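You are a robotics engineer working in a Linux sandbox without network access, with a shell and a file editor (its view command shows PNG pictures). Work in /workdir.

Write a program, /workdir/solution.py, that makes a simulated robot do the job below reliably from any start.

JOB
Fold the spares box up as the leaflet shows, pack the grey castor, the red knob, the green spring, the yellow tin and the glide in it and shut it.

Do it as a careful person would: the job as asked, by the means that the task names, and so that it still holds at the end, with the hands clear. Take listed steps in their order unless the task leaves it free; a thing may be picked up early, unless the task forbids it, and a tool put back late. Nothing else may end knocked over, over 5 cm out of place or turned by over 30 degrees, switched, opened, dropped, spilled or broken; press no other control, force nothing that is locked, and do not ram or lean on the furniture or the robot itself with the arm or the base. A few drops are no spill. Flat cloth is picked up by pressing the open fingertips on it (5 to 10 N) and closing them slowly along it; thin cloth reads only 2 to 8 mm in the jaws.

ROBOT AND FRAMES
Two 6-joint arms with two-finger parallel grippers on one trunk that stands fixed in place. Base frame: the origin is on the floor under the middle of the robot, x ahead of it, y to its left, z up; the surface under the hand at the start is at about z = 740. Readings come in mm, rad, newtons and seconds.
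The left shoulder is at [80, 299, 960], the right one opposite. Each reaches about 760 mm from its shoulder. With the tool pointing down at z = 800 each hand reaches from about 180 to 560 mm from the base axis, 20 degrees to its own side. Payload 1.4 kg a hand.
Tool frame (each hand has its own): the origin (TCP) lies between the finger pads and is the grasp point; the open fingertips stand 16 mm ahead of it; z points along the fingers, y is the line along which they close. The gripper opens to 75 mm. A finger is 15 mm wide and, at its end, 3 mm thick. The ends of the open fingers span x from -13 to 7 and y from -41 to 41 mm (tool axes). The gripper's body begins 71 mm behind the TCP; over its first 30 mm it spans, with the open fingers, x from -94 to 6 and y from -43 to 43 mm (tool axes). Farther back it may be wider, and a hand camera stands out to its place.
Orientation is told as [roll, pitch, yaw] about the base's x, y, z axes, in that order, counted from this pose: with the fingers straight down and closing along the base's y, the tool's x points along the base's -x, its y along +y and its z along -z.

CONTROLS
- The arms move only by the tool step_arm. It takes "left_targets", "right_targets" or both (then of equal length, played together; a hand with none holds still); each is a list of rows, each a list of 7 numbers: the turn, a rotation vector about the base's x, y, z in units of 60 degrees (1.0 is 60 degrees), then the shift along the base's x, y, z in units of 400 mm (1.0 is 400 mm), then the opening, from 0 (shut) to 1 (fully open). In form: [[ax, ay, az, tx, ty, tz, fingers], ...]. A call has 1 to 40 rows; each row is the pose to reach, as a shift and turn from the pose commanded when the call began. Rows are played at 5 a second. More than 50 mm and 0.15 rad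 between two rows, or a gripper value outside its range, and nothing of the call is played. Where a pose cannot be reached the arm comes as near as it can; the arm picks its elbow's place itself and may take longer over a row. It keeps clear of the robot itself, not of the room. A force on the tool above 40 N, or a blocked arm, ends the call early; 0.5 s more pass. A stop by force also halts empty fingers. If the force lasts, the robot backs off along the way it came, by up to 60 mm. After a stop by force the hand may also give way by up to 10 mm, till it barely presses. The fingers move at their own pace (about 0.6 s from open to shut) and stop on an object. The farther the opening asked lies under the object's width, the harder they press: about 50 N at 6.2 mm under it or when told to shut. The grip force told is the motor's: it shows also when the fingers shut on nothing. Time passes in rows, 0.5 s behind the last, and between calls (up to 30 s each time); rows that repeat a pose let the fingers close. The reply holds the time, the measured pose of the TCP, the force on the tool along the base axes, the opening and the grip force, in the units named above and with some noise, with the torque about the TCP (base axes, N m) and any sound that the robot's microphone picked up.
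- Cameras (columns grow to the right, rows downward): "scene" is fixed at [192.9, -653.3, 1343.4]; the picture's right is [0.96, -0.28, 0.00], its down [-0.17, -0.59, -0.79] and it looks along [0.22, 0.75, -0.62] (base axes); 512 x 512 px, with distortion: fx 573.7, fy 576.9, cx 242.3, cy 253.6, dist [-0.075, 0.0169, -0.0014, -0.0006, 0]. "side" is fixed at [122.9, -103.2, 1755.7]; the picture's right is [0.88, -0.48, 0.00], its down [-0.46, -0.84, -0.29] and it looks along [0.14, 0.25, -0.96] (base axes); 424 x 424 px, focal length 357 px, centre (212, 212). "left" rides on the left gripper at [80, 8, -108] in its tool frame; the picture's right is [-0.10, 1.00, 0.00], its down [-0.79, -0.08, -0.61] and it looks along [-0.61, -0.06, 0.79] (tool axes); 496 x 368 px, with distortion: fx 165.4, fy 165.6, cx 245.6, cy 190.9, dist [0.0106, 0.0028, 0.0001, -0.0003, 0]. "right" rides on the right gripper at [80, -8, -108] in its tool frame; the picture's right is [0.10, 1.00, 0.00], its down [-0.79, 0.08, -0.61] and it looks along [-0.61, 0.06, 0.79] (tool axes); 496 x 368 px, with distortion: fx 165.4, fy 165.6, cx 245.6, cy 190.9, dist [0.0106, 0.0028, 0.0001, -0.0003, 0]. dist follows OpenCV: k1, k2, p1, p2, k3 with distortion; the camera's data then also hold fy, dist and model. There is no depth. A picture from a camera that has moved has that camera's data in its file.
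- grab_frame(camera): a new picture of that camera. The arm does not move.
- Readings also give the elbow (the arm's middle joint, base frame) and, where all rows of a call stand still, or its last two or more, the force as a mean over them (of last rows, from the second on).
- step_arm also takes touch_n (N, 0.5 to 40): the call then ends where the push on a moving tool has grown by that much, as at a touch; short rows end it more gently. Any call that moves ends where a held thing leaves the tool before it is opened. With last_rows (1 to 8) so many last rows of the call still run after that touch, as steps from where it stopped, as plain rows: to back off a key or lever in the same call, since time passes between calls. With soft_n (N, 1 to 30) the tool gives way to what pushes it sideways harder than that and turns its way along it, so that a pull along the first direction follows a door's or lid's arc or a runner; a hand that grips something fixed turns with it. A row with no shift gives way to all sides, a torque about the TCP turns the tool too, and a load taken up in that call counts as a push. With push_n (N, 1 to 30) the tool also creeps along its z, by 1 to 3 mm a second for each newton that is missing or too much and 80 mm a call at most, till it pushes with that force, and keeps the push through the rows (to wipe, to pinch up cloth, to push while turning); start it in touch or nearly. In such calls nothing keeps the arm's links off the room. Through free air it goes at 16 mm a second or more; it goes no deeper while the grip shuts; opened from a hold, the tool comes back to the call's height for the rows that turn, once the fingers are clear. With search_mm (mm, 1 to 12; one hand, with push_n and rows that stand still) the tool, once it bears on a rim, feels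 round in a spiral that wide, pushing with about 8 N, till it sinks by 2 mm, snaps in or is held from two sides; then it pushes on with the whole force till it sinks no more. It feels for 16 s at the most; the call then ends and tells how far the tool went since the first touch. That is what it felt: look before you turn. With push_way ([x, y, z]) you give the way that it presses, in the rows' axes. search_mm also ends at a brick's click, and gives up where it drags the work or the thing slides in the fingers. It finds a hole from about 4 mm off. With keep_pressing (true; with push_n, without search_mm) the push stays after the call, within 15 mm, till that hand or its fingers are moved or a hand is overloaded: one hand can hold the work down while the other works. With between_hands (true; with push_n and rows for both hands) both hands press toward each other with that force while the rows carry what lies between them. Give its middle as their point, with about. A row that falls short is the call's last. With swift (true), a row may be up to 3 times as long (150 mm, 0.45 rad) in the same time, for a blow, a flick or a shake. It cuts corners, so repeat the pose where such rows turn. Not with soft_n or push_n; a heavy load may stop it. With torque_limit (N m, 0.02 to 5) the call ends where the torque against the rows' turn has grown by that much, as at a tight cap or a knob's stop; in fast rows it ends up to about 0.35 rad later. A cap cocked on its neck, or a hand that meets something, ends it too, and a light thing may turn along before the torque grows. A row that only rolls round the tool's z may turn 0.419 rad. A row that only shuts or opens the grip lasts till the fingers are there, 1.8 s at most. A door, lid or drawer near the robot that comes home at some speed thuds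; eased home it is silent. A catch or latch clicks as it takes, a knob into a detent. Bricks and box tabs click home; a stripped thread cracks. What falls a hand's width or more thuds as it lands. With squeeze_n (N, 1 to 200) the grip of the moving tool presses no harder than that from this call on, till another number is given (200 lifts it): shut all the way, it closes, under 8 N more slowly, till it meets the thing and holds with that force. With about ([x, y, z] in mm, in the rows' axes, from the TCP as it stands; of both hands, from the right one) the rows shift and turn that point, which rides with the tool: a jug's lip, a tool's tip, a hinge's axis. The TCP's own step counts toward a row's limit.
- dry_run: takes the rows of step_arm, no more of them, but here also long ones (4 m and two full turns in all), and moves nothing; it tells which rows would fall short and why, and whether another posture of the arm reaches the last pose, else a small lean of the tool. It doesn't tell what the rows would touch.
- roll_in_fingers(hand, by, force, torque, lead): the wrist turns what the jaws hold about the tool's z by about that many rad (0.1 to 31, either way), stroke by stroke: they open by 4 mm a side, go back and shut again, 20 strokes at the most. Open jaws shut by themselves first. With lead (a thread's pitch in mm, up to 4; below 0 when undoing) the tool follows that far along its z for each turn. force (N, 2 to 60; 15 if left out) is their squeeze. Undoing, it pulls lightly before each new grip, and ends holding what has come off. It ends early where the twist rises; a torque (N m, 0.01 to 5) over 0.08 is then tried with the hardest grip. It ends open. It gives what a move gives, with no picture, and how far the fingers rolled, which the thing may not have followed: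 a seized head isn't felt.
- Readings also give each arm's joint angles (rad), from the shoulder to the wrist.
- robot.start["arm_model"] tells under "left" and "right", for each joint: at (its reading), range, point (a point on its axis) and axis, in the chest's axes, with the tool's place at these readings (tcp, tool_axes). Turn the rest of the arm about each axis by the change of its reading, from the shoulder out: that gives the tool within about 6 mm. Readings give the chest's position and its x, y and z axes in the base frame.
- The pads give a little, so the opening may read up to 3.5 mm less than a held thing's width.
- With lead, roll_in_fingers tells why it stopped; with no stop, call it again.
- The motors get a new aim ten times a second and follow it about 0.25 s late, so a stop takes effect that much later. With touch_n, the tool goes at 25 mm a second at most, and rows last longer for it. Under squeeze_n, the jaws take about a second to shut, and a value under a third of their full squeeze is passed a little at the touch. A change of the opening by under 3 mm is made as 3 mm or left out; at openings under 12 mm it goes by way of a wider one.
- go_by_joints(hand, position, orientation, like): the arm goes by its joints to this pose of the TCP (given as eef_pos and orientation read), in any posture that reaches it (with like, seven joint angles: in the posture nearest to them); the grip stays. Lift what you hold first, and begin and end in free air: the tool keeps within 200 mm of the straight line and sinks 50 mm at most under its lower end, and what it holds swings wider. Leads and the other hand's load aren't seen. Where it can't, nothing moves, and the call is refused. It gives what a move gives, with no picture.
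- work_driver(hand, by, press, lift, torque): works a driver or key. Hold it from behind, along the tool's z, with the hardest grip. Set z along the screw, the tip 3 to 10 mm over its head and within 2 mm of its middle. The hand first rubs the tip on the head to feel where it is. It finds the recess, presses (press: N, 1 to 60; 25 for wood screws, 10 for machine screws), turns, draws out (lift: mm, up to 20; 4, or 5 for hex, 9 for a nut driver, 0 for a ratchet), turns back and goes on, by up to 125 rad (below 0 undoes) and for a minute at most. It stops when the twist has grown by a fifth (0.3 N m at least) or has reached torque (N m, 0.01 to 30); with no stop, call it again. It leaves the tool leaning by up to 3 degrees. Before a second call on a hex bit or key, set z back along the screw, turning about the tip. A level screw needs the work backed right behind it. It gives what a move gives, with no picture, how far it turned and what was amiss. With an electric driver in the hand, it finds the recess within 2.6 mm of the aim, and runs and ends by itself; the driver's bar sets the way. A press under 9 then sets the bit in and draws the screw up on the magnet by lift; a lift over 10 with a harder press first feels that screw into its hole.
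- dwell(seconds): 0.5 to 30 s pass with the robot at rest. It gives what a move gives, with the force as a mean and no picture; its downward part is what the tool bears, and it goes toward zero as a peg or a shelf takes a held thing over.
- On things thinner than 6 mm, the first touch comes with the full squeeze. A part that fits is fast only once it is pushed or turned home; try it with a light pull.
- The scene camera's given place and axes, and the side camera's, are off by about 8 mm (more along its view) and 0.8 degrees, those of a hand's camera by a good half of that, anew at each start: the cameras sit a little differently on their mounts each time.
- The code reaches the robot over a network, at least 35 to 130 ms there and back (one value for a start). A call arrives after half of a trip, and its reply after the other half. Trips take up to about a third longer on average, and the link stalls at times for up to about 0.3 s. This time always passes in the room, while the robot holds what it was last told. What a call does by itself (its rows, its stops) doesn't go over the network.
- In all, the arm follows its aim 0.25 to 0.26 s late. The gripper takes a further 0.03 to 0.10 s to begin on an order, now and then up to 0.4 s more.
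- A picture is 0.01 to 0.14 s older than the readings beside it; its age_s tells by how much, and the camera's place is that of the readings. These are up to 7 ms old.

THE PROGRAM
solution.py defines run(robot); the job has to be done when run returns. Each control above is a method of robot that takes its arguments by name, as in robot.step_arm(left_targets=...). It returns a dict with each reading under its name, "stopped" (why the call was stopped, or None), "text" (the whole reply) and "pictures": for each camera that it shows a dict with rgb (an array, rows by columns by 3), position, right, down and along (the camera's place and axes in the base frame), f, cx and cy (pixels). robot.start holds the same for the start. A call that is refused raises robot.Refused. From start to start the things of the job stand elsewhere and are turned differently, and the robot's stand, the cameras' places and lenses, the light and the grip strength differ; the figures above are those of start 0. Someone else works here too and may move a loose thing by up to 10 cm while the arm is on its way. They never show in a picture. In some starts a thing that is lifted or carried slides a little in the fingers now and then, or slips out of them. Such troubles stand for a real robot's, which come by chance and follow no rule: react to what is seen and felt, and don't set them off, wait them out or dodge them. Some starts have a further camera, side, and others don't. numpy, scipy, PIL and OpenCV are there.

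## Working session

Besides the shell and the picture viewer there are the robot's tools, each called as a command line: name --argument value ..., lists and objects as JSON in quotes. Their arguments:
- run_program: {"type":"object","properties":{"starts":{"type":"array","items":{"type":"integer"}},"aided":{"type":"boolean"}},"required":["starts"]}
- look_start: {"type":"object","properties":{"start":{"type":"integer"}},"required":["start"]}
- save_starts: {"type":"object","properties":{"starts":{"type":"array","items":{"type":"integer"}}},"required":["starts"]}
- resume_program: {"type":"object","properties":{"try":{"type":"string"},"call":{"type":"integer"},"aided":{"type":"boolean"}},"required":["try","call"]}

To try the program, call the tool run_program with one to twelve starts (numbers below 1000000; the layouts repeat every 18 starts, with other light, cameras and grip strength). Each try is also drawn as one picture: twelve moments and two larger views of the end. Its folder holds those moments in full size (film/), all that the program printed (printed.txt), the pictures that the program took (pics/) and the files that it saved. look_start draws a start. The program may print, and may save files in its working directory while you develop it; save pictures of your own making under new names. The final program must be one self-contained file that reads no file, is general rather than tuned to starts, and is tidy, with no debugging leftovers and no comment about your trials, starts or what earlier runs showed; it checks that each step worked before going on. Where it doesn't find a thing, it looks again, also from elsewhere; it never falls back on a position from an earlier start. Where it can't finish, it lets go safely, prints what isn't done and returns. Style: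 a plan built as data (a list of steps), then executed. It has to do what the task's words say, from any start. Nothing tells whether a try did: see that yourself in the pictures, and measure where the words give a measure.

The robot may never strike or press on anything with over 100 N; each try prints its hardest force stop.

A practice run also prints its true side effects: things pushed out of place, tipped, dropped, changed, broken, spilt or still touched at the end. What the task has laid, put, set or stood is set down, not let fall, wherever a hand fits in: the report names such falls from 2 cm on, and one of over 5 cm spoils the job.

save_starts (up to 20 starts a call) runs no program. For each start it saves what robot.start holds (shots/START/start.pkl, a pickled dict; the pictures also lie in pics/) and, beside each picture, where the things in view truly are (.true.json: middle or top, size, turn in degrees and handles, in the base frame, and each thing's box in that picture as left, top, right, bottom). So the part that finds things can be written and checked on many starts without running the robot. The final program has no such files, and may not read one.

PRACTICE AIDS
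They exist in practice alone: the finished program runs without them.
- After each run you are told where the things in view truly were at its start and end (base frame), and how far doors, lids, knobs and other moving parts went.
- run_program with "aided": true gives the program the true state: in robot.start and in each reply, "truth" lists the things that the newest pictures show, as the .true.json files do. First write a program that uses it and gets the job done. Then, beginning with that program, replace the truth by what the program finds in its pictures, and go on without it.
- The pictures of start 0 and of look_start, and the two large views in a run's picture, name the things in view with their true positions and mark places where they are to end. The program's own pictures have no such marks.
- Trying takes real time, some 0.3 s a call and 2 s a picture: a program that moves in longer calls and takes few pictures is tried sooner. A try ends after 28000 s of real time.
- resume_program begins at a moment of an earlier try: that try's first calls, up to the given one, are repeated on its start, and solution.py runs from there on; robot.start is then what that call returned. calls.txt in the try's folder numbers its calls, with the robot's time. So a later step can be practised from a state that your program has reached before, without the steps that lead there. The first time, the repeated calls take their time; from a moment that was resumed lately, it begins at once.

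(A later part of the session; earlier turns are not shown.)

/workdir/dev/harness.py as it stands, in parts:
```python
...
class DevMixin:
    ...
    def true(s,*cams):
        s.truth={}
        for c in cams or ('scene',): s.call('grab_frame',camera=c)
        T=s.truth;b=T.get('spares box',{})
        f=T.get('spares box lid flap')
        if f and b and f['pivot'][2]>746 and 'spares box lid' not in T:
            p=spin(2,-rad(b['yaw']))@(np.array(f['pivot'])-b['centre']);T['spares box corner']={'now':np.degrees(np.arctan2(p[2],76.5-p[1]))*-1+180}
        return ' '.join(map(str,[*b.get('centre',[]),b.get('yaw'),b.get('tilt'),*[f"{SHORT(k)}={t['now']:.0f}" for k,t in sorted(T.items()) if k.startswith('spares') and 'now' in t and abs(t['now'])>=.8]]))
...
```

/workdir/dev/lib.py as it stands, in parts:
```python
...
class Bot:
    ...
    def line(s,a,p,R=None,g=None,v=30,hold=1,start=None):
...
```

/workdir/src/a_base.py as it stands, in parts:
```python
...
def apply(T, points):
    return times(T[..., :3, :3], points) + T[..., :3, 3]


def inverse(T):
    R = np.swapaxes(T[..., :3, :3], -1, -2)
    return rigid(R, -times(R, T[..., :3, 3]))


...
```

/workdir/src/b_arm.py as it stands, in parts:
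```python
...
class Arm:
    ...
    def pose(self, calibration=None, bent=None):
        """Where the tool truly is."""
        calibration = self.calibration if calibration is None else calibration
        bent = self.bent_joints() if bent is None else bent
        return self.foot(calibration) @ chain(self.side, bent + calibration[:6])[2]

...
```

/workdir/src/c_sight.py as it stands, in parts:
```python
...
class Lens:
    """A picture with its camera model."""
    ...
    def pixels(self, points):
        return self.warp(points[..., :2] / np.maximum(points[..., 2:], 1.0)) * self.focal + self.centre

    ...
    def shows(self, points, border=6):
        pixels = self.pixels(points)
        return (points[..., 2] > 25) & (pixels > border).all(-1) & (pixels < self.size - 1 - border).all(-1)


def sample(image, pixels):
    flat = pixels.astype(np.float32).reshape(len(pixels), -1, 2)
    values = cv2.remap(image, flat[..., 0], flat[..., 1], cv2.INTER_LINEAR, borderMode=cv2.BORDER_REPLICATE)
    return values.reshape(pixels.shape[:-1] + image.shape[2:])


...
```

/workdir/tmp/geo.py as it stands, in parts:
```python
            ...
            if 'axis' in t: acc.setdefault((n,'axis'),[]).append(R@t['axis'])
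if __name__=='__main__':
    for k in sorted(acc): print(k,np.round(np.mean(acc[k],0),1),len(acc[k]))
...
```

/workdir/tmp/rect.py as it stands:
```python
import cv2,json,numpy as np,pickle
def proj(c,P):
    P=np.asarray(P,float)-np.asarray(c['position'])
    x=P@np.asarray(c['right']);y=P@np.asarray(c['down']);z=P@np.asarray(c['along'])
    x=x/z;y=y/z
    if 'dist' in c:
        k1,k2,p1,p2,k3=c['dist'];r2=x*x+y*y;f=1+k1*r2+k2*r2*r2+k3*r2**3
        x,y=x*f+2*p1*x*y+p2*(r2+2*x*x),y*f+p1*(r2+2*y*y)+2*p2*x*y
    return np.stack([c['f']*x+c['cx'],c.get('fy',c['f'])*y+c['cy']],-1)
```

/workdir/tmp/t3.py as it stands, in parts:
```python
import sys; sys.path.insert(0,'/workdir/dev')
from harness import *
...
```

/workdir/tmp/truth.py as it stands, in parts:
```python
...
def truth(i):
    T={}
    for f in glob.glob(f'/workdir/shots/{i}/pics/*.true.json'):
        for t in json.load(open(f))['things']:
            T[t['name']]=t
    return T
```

```bash
cd /workdir; cat tmp/top.py | head -30; python - <<'E'
import pickle
for k in range(18):
    s=pickle.load(open(f'/workdir/shots/{k}/start.pkl','rb'))
    p=s['pictures'];print(k,list(p),[round(v) for v in p['scene']['position']],[round(v) for v in p['side']['position']] if 'side' in p else '',[round(v) for v in s['left_eef_pos']],[round(v) for v in s['right_eef_pos']])
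E
```

```text
import sys; sys.path.insert(0,'/workdir/tmp')
from rect import *
S=0.4
X,Y=np.meshgrid(900-np.arange(0,900*S)/S,650-np.arange(0,1300*S)/S,indexing='ij')
ims=[]
for i in (0,1,2,6,7,8,9,12,13,14,15,16):
    s=pickle.load(open(f'shots/{i}/start.pkl','rb'));c=s['pictures']['scene' if i!=13 else 'side']
    uv=proj(c,np.stack([X,Y,X*0+741],-1)).astype('f4')
    im=cv2.remap(c['rgb'][:,:,::-1].copy(),uv[...,0],uv[...,1],cv2.INTER_CUBIC)
    for x in range(100,900,100): cv2.line(im,(0,int((900-x)*S)),(520,int((900-x)*S)),(0,255,255),1) if x in(100,300,500,700) else None
    cv2.line(im,(260,0),(260,360),(0,255,255),1)
    cv2.putText(im,str(i),(10,30),0,1,(0,255,0),2)
    ims.append(im)
cv2.imwrite('tmp/a.png',np.vstack([np.hstack(ims[k:k+3]) for k in (0,3,6,9)]))
0 ['scene', 'right', 'left', 'side'] [193, -653, 1343] [123, -103, 1756] [381, 288, 952] [314, -115, 976]
1 ['scene', 'right', 'left', 'side'] [596, 757, 1387] [41, -735, 1387] [317, 109, 952] [329, -216, 952]
2 ['scene', 'right', 'left', 'side'] [433, -605, 1687] [42, 419, 1687] [278, 441, 981] [304, -552, 954]
3 ['scene', 'right', 'left', 'side'] [-355, 664, 1853] [572, 611, 1605] [268, 48, 953] [317, -233, 952]
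4 ['scene', 'right', 'left', 'side'] [38, 754, 1332] [72, -692, 1332] [300, 150, 1007] [356, -167, 952]
5 ['scene', 'right', 'left', 'side'] [154, -981, 1516] [715, -519, 1400] [306, 128, 952] [295, -156, 996]
6 ['scene', 'right', 'left', 'side'] [104, -694, 1397] [630, 605, 1398] [269, 43, 953] [380, -266, 952]
7 ['scene', 'right', 'left', 'side'] [260, 622, 1366] [521, -790, 1379] [272, 34, 952] [266, -290, 1003]
8 ['scene', 'right', 'left', 'side'] [550, -660, 1434] [52, 676, 1434] [316, 113, 972] [309, -123, 984]
9 ['scene', 'right', 'left', 'side'] [737, 369, 1556] [-111, 731, 2244] [272, 26, 953] [292, -346, 951]
10 ['scene', 'right', 'left', 'side'] [674, 488, 1467] [-148, 566, 1827] [272, 35, 953] [291, -314, 979]
11 ['scene', 'right', 'left', 'side'] [92, 816, 1331] [-77, 1447, 1700] [346, 189, 973] [263, -68, 976]
12 ['scene', 'right', 'left', 'side'] [142, 698, 1368] [-30, 1325, 1743] [270, 44, 952] [326, -222, 952]
13 ['scene', 'right', 'left', 'side'] [-207, 989, 1541] [554, 785, 1370] [316, 106, 953] [357, -167, 952]
14 ['scene', 'right', 'left', 'side'] [606, -718, 1448] [-134, 342, 1626] [294, 410, 950] [218, -505, 1023]
15 ['scene', 'right', 'left', 'side'] [147, -469, 1681] [806, 371, 1681] [258, 464, 994] [265, -462, 988]
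16 ['scene', 'right', 'left', 'side'] [238, -596, 1716] [868, 307, 1715] [307, 128, 952] [312, -543, 952]
17 ['scene', 'right', 'left', 'side'] [50, 1013, 1532] [720, 646, 1417] [272, 36, 952] [364, -264, 952]
```

```bash
cd /workdir; cat > tmp/top2.py <<'E'
import sys; sys.path.insert(0,'/workdir/dev')
from harness import *
import json
S=0.33
X,Y=np.meshgrid(950-np.arange(0,900*S)/S,650-np.arange(0,1200*S)/S,indexing='ij')
ims=[]
def truth(i):
    T={}
    for f in glob.glob(f'/workdir/shots/{i}/pics/*.true.json'):
        for t in json.load(open(f))['things']: T[t['name']]=t
    return T
if __name__=='__main__':
  for i in range(18):
    s=pickle.load(open(f'shots/{i}/start.pkl','rb'))
    best=None
    for n in ('scene','side'):
        L=Lens(s['pictures'][n]);P=apply(inverse(L.pose),np.stack([X,Y,X*0+741],-1));c=L.shows(P,0).mean()*L.focal[0]/np.linalg.norm(L.pose[:3,3]-[400,0,740])*(1 if L.pose[0,3]<560 else .3)
        if best is None or c>best[0]: best=c,sample(L.image,L.pixels(P))*L.shows(P,0)[...,None]
    im=np.ascontiguousarray(((best[1][...,::-1]/255)**.8*255).astype('u1'))
    px=lambda x,y:(int((650-y)*S),int((950-x)*S))
    for x in (100,300,500,700): cv2.line(im,px(x,650),px(x,-650),(0,255,255),1)
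    for y in (-300,0,300): cv2.line(im,px(0,y),px(950,y),(0,255,255),1)
    for n,t in truth(i).items():
        if not n.startswith('spares') and 'wheels' not in n: cv2.circle(im,px(*t['centre'][:2]),9,(255,0,255),1)
    cv2.putText(im,str(i),(10,30),0,1,(0,255,0),2);ims.append(im)
  ims+=[ims[0]*0]*2
  cv2.imwrite('tmp/a.png',np.vstack([np.hstack(ims[k:k+4]) for k in range(0,20,4)]))
E
python tmp/top2.py
```

```text
(no output)
```

View /workdir/tmp/a.png

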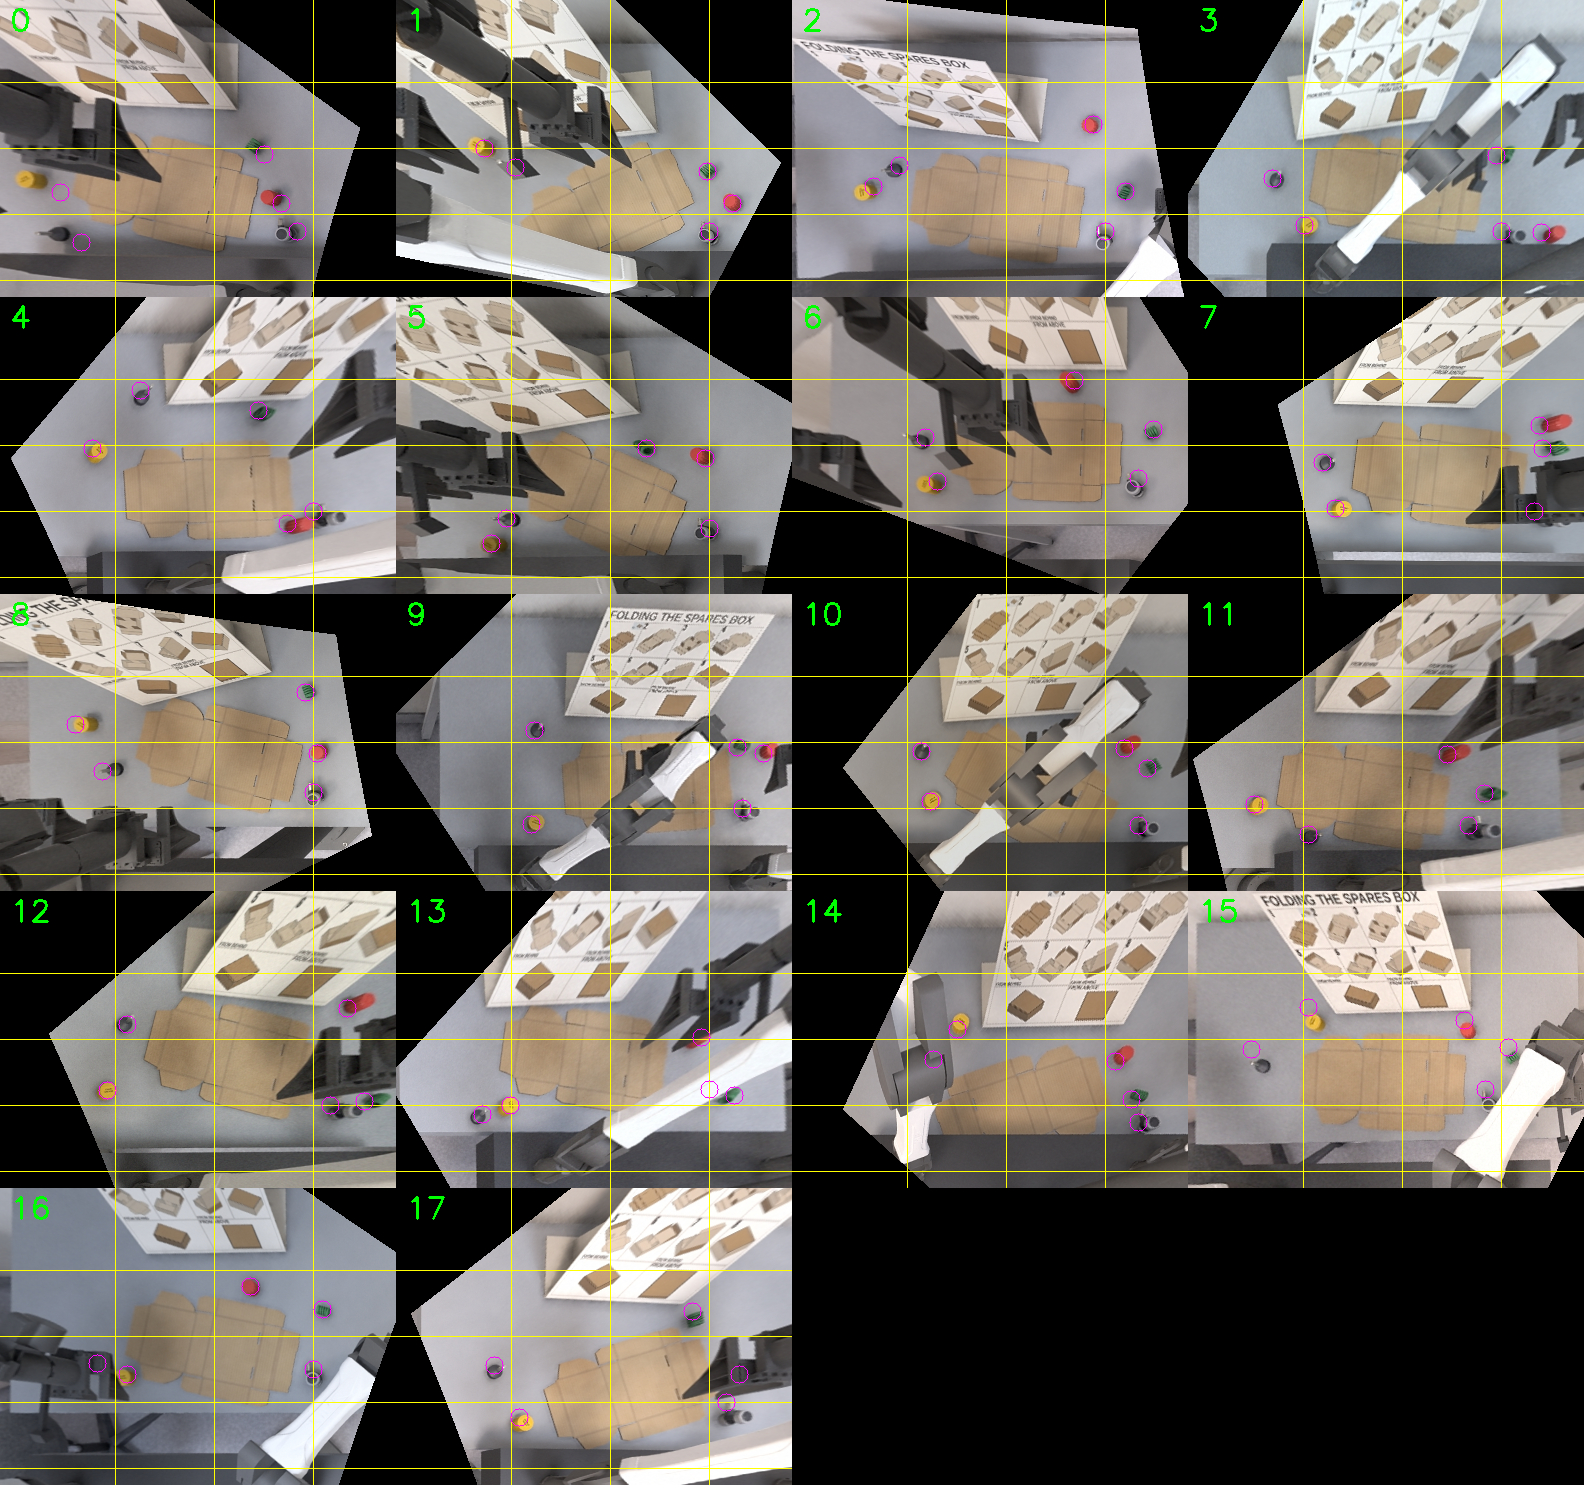

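```bash
cd /workdir; wc -l src/*.py dev/*.py; cat src/a_base.py src/b_arm.py
```

```text
   186 src/a_base.py
   215 src/b_arm.py
   227 src/c_sight.py
   224 src/d_plan.py
   336 src/f_fold.py
   133 src/g_lid.py
   176 dev/core.py
    28 dev/exp1.py
    23 dev/exp2.py
   103 dev/harness.py
    39 dev/kin.py
   103 dev/lib.py
    25 dev/ops.py
    14 dev/shape.py
   116 dev/vis.py
  1948 total
"""Folds the spares box as its leaflet shows, packs the five spares and shuts it.

Lengths are mm, forces N, angles of creases degrees. The box frame has its origin on the table
under the middle of the base, x towards a side wall and y towards the lid.
"""
import itertools
from dataclasses import dataclass, field, replace

import cv2
import numpy as np
from scipy.spatial.transform import Rotation

TABLE = 740.0
UP = np.array([0.0, 0.0, 1.0])
rad = np.radians


class Trouble(Exception):
    """A step did not go as planned."""


# ---------------------------------------------------------------- geometry

def spin(axis, angle):
    """Rotation(s) about the x (0), y (1) or z (2) axis."""
    c, s = np.cos(angle), np.sin(angle)
    i, j = (axis + 1) % 3, (axis + 2) % 3
    R = np.zeros(np.shape(angle) + (3, 3))
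    R[..., axis, axis] = 1
    R[..., i, i], R[..., i, j], R[..., j, i], R[..., j, j] = c, -s, s, c
    return R


def turn(vector):
    return cv2.Rodrigues(np.array(vector, float))[0]


def rotvec(R):
    return Rotation.from_matrix(R).as_rotvec()


def vec(x, y, z):
    return np.stack(np.broadcast_arrays(x, y, z), -1).astype(float)


def times(R, v):
    return (R @ np.asarray(v, float)[..., None])[..., 0]


def rigid(R=np.eye(3), p=(0, 0, 0)):
    T = np.zeros(np.broadcast_shapes(R.shape[:-2], np.shape(p)[:-1]) + (4, 4))
    T[..., :3, :3], T[..., :3, 3], T[..., 3, 3] = R, p, 1
    return T


def shift(x, y, z):
    return rigid(p=vec(x, y, z))


def apply(T, points):
    return times(T[..., :3, :3], points) + T[..., :3, 3]


def inverse(T):
    R = np.swapaxes(T[..., :3, :3], -1, -2)
    return rigid(R, -times(R, T[..., :3, 3]))


def nudge(x):
    return rigid(turn(x[3:6]), x[:3])


def gap(A, B):
    """Distance and angle between two poses."""
    return np.linalg.norm(B[:3, 3] - A[:3, 3]), np.linalg.norm(rotvec(B[:3, :3] @ A[:3, :3].T))


def blend(A, B, u):
    R = turn(u * rotvec(B[:3, :3] @ A[:3, :3].T)) @ A[:3, :3]
    return rigid(R, A[:3, 3] + u * (B[:3, 3] - A[:3, 3]))


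def wrap(angle):
    return (angle + np.pi) % (2 * np.pi) - np.pi


def grid(*axes):
    return np.array(list(itertools.product(*axes)), float)


# ---------------------------------------------------------------- the blank

HALF = 1.5   # half the thickness of the card
WALL = 53.0  # from the crease at a wall's foot to the one at its top


@dataclass
class Panel:
    """A convex piece of card; it lies `way` from its crease, which is `offset` from the origin."""
    parent: str
    way: tuple
    offset: float
    corners: np.ndarray

    def __post_init__(self):
        V = np.array(self.corners, float)
        if np.sum(V[:, 0] * np.roll(V[:, 1], -1) - V[:, 1] * np.roll(V[:, 0], -1)) < 0:
            V = V[::-1]
        self.corners = V
        sides = np.roll(V, -1, 0) - V
        lengths = np.hypot(*sides.T)
        sides = sides / lengths[:, None]
        normals = vec(sides[:, 1], -sides[:, 0], 0)
        self.planes = np.vstack([[0, 0, 1, HALF], [0, 0, -1, HALF],
                                 np.c_[normals, np.sum(normals[:, :2] * V, 1)]])
        self.edge_points = np.array([[*(a + d * t), z, *d, 0] for a, d, n in zip(V, sides, lengths)
                                     for t in np.arange(min(5, n / 2), n - 1, 6) for z in (HALF, -HALF)])
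        self.width = (V @ self.way).max() - self.offset
        self.length = np.ptp(V @ self.way[::-1])


def make_panels():
    def band(x0, y0, x1, y1):
        return [(x0, y0), (x1, y1), (-x1, y1), (-x0, y0)]

    panels = {'base': Panel('', (0, 0), 0, band(96.6, -76.5, 96.6, 76.5)),
              'front': Panel('base', (0, -1), 76.5, band(96.6, -76.5, 96.6, -129.5)),
              'top': Panel('front', (0, -1), 129.5, band(93.8, -129.5, 93.8, -136.6)),
              'inner': Panel('top', (0, -1), 136.6, band(93.8, -136.6, 90.9, -189.2)),
              'back': Panel('base', (0, 1), 76.5, band(96.6, 76.5, 96.6, 129.5)),
              'lid': Panel('back', (0, 1), 129.5, band(92.9, 129.5, 92.9, 273.4)),
              'flap': Panel('lid', (0, 1), 272.5, band(87.2, 273.4, 75.4, 317.2))}
    tab = np.array([(36, -189.2), (36, -192.1), (68, -192.1), (68, -189.2)])
    side = np.array([(96.6, -73.3), (149.8, -73.3), (149.8, 73.3), (96.6, 73.3)])
    ear = np.array([(99.5, 73.3), (147.9, 73.3), (147.9, 113.9), (138, 133.7), (99.5, 133.7)])
    wing = np.array([(92.9, 135.5), (107, 141.3), (122, 157.7), (137, 185.3), (137, 248.7), (92.9, 266.2)])
    for s, name in ((1, 'right '), (-1, 'left ')):
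        panels[name + 'tab'] = Panel('inner', (0, -1), 189.2, tab * [s, 1])
        panels[name + 'side'] = Panel('base', (s, 0), 96.6, side * [s, 1])
        panels[name + 'back ear'] = Panel(name + 'side', (0, 1), 73.3, ear * [s, 1])
        panels[name + 'front ear'] = Panel(name + 'side', (0, -1), 73.3, ear * [s, -1])
        panels[name + 'wing'] = Panel('lid', (s, 0), 92, wing * [s, 1])
    return panels


PANELS = make_panels()
CREASES = [name for name in PANELS if name != 'base' and not name.endswith('tab')]


def panel_frames(folds):
    """For each panel, the map from the flat blank (z = 0 in mid card) to the box frame."""
    frames = {'base': shift(0, 0, HALF)}
    for name, panel in list(PANELS.items())[1:]:
        x, y = panel.way
        hinge = vec(x, y, 0) * panel.offset
        R = turn(vec(y, -x, 0) * rad(folds.get(name, 0.0)))
        frames[name] = frames[panel.parent] @ rigid(R, hinge - R @ hinge)
    return frames


def crease_frame(name):
    """On the flat blank: origin on the panel's crease, x along the panel, z up."""
    x = vec(*PANELS[name].way, 0)
    return rigid(np.c_[x, np.cross(UP, x), UP], x * PANELS[name].offset)


def rest_after(fold):
    """The angle that a crease springs back to."""
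    return max(0.0, 0.59 * (fold - 15.5), fold - 69)


def crease_moment(name, angle, rest):
    """N mm to hold a crease, which now rests at `rest`, at this angle."""
    farthest = min(max(rest, 0) / 0.59 + 15.5, max(rest, 0) + 69)
    share = np.clip((angle - rest) / (farthest - rest), 0, 1)
    ears = np.interp(angle, [130, 150], [0, 230]) if name.endswith('side') else 0  # their roots meet the walls
    share *= 0.5 if name in ('top', 'inner') else 1
    return PANELS[name].length * (1.5 + 0.0116 * max(angle, farthest)) * share + ears


def card_distance(points, name, frame):
    """Distance of points from a panel."""
    planes = PANELS[name].planes
    normals = planes[:, :3] @ frame[:3, :3].T
    out = np.maximum(points @ normals.T - (planes[:, 3] + normals @ frame[:3, 3]), 0)
    return np.hypot(out[..., 0] + out[..., 1], out[..., 2:].max(-1))
from a_base import *
# ---------------------------------------------------------------- the arms

DOWN = np.diag([-1.0, 1.0, -1.0])
LOWEST = np.array([-2.583, -1.536, 0.38, -1.536, 0.035, -2.059])
HIGHEST = np.array([3.019, 2.059, 3.054, 1.536, 3.107, 2.059])
STIFFNESS = np.array([75, 72, 75, 21, 18, 15.0])      # N m / rad of the servos
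DRAG = np.array([3.5, 10, 7, 5, 6, 6]) * 1e-3         # rad by which friction makes a joint trail
FLEX = np.array([1, 1.2, 0.5, 5, 7, 3]) * 1e-3        # rad / N m that the encoders do not see
PLAY = np.array([2.6, 0.6, 0, 0, 1, 0.7]) * 1e-3      # rad of backlash
LINK_WEIGHTS = np.array([0, 1.4, 1, 0.45, 0.4, 0.75]) * 9.81
TIP = np.array([0, 0, 16.0])
OPEN = 75.0


def chain(side, q):
    """Points on the six joint axes, the axes, and the tool's pose. side: 1 left, -1 right."""
    q = np.moveaxis(q, -1, 0)
    A0 = spin(2, q[0])
    A1 = A0 @ spin(1, q[1])
    A2 = A1 @ spin(1, q[2] - np.pi / 2)
    A3 = A2 @ spin(1, q[3] - np.pi / 2)
    A4 = A3 @ spin(0, np.pi / 2 - q[4])
    A5 = A4 @ spin(2, -q[5])
    steps = [0 * A0[..., 0] + [60, -300, 960], A0 @ [20, 0, 0], A1 @ [0, 0, 264], A2 @ [245, 0, 60],
             A3 @ [0, 0, -74], 0 * A0[..., 0], A5 @ [-44, 0, -166.3]]
    mirror = np.array([1, -side, 1])
    points = np.cumsum(np.stack(steps, -2), -2) * mirror
    axes = np.stack([A0[..., 2], A0[..., 1], A0[..., 1], A0[..., 1], -A3[..., 0], -A4[..., 2]], -2)
    R = A5 @ DOWN * np.outer(mirror, mirror)
    return points[..., :6, :], axes * mirror * -side, rigid(R, points[..., 6, :])


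def joints_of(side, T):
    """Joint angles for tool pose(s); beyond its reach the elbow comes out over-stretched."""
    mirror = np.array([1, -side, 1])
    M = T[..., :3, :3] * np.outer(mirror, mirror) @ DOWN
    wrist = T[..., :3, 3] * mirror + M @ [44, 0, 166.3] - [60, -300, 960]
    q0 = np.arctan2(wrist[..., 1], wrist[..., 0])
    N = spin(2, -q0) @ M
    pitch = np.arctan2(N[..., 0, 2], N[..., 2, 2])
    out = np.hypot(wrist[..., 0], wrist[..., 1]) - 20 + 74 * np.sin(pitch)
    up = wrist[..., 2] + 74 * np.cos(pitch)
    upper, fore = 264.0, np.hypot(245, 60)
    cosine = (out ** 2 + up ** 2 - upper ** 2 - fore ** 2) / (2 * upper * fore)
    bend = np.arccos(np.clip(cosine, -1, 1))
    q1 = np.arctan2(out, up) - np.arctan2(fore * np.sin(bend), upper + fore * np.cos(bend))
    q2 = bend + np.arctan2(60, 245) - np.maximum(cosine - 1, 0)
    return np.stack([q0, q1, q2, pitch - q1 - q2 + np.pi, np.arccos(np.clip(-N[..., 1, 2], -1, 1)),
                     -np.arctan2(N[..., 1, 0], N[..., 1, 1])], -1)


def joint_room(q):
    return np.minimum(q - LOWEST, HIGHEST - q).min(-1)


def hand(yaw, lean_x=0.0, lean_y=0.0):
    """Tool orientation: fingers down, turned by yaw, then their tips swung towards +x and +y."""
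    return spin(1, -rad(lean_x)) @ spin(0, rad(lean_y)) @ spin(2, rad(yaw)) @ DOWN


def place(R, point, at=TIP):
    """The tool pose with orientation R that has the tool's point `at` at `point`."""
    return rigid(R, np.asarray(point, float) - times(R, at))


class Arm:
    """Turns true poses and wanted forces into rows for a soft arm with calibration errors.

    The calibration holds six joint offsets, the camera's mount and the pose of the arm's foot.
    """

    def __init__(self, name, reply, calibration):
        self.name, self.side = name, 1 if name == 'left' else -1
        self.calibration = calibration
        self.heading = np.zeros(6)
        self.at = TIP
        self.home = place(hand(0), [300, 320 * self.side, 930])
        self.read(reply)
        self.opening = self.width
        self.restart()

    def read(self, reply):
        R = Rotation.from_euler('xyz', reply[self.name + '_orientation']).as_matrix() @ DOWN
        self.told = rigid(R, reply[self.name + '_eef_pos'])
        self.force = np.array(reply[self.name + '_force'], float)
        self.width = float(reply[self.name + '_width'])

    def restart(self):
        """Take the measured pose as the commanded one."""
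        self.rows, self.push = [], np.zeros(6)
        self.aim = self.last_row = self.told
        self.plan = self.pose()
        self.q = self.joints(self.plan)

    def foot(self, calibration):
        centre = np.array([60, 300 * self.side, 960.0])
        R = turn(calibration[15:18])
        return rigid(R, centre + calibration[12:15] - R @ centre)

    def joints(self, T):
        return joints_of(self.side, inverse(self.foot(self.calibration)) @ T)

    def yielding(self, q, push, at):
        """What the joints give unseen under weight and push, and the torques of the push."""
        P, Z, T = chain(self.side, q)
        lever = apply(T, at)[..., None, :] - P
        torque = np.sum(np.cross(Z, lever) * push[..., None, :3] + Z * push[..., None, 3:], -1) * 1e-3
        centres = (P + P[..., [0, 2, 3, 4, 4, 5], :]) / 2
        centres[..., 5, :] += 70 * Z[..., 5, :]
        carried = np.triu(np.ones((6, 6))) * LINK_WEIGHTS
        moment = carried @ centres - P * carried.sum(1)[:, None]
        weight = (moment[..., 0] * Z[..., 1] - moment[..., 1] * Z[..., 0]) * 1e-3
        return FLEX * (weight - torque) - PLAY * np.clip(self.heading + torque / 0.3, -1, 1), torque

    def aim_joints(self, q, push, at):
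        give, torque = self.yielding(q, push, at)
        return q - self.calibration[:6] - give + torque / STIFFNESS

    def softness(self, T, at=TIP):
        """The matrix of how far (mm / N) a point of the tool gives way."""
        P, Z, tool = chain(self.side, self.joints(T))
        speed = np.cross(Z, apply(tool, at)[..., None, :] - P)
        return np.swapaxes(speed, -1, -2) @ (speed / STIFFNESS[:, None]) * 1e-3

    def firmest(self, T, at=TIP):
        """The hardest press downwards that does not take the aim so far off that the arm counts as blocked."""
        return np.minimum(19, 88 / np.linalg.norm(self.softness(T, at)[..., 2], axis=-1))

    def bent_joints(self):
        q = joints_of(self.side, self.told)
        return q + self.yielding(q, self.push, self.at)[0]

    def pose(self, calibration=None, bent=None):
        """Where the tool truly is."""
        calibration = self.calibration if calibration is None else calibration
        bent = self.bent_joints() if bent is None else bent
        return self.foot(calibration) @ chain(self.side, bent + calibration[:6])[2]

    def add(self, q, push):
        self.heading = np.clip(self.heading + 3 * (q - self.q) / DRAG, -1, 1)
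        aim = self.aim_joints(q, push, self.at) + DRAG * self.heading
        if joint_room(aim) < -0.03:
            raise Trouble(f'the {self.name} arm cannot reach')
        T = chain(self.side, aim)[2]
        distance, angle = gap(self.last_row, T)
        n = int(max(distance / 48, angle / 0.145)) + 1
        self.rows += [(blend(self.last_row, T, k / n), self.opening) for k in range(1, n + 1)]
        self.last_row, self.q = T, q

    def go(self, T, push=(), opening=None, at=None, step=30.0):
        """Queue a straight move of the tool's point `at`, ending with this force and torque there."""
        push = np.r_[push, np.zeros(6 - len(push))]
        self.opening = self.opening if opening is None else opening
        self.at = self.at if at is None else at
        point = rigid(p=self.at)
        distance, angle = gap(self.plan @ point, T @ point)
        n = int(max(distance / step, angle / 0.12, np.linalg.norm((push - self.push)[:3]) / 4.5)) + 1
        for u in np.arange(1, n + 1) / n:
            pose = blend(self.plan @ point, T @ point, u) @ inverse(point)
            self.add(self.joints(pose), self.push + u * (push - self.push))
        self.plan, self.push = T, push
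        return self

    def swing(self, path):
        """Queue a free move through these joint angles."""
        self.push = np.zeros(6)
        for q in path:
            self.add(q, self.push)
        self.plan = self.foot(self.calibration) @ chain(self.side, self.q)[2]
        return self

    def wait(self, rows=1, opening=None):
        self.opening = self.opening if opening is None else opening
        self.rows += [(self.last_row, self.opening)] * rows
        return self

    def rise(self, height):
        return self.go(self.plan).go(shift(0, 0, height) @ self.plan)


def beads(a, b, n):
    return np.linspace(a, b, n)


def finger_beads():
    """Spheres (x, y, z, radius) that fill one shut finger, from its tip up."""
    rows = []
    for depth, n in ((2, 2), (11, 3), (23, 4), (38, 5), (56, 5), (74, 5)):
        taper = np.interp(np.linspace(0, 1, n), [0, 0.35, 1], [0.3 if depth > 30 else 0.12, 0.28, 0.12])
        radius = (3.5 + depth * taper) / 2
        x = np.linspace(7 - radius[0], -8 - 1.08 * depth + radius[-1], n)
        rows.append(np.c_[x, radius, np.full(n, 16 - depth), radius])
    return np.vstack(rows)


FINGER = finger_beads()
BODY = np.vstack([beads((-10, -29, -86, 23), (-76, -26, -86, 23), 3), beads((-10, 29, -86, 23), (-76, 26, -86, 23), 3),
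                  beads((-44, 0, -115, 33), (-44, 0, -175, 33), 3), beads((10, 0, -125, 14), (86, 0, -116, 20), 4)])
TIP_BEADS = np.flatnonzero(np.tile(FINGER[:, 2] > 0, 2))
PAD_BEADS = np.flatnonzero(np.tile(FINGER[:, 2] > -45, 2))
RADII = np.r_[FINGER[:, 3], FINGER[:, 3], BODY[:, 3], [36] * 2, [38] * 5, [42, 48, 52], [50, 46, 44, 44]]


def arm_beads(side, q, opening):
    """Centres of the spheres (RADII) that fill fingers, hand, wrist and arm."""
    P, Z, T = chain(side, q)
    finger = FINGER[:, :3] + vec(0, np.asarray(opening)[..., None] / 2, 0)
    tool = T[..., None, :, :]
    shoulder, elbow, fore, wrist = (P[..., k:k + 1, :] for k in (1, 2, 3, 4))
    forward = Z[..., 4:5, :] * side
    return np.concatenate([apply(tool, finger), apply(tool, finger * [1, -1, 1]), apply(tool, BODY[:, :3]),
                           wrist + forward * [[45], [70]], wrist + (fore - wrist) * [[0.55], [1]],
                           fore + (elbow - fore) * np.linspace(0.15, 1, 6)[:, None],
                           elbow + (shoulder - elbow) * np.linspace(0.18, 0.72, 4)[:, None]], -2)
```

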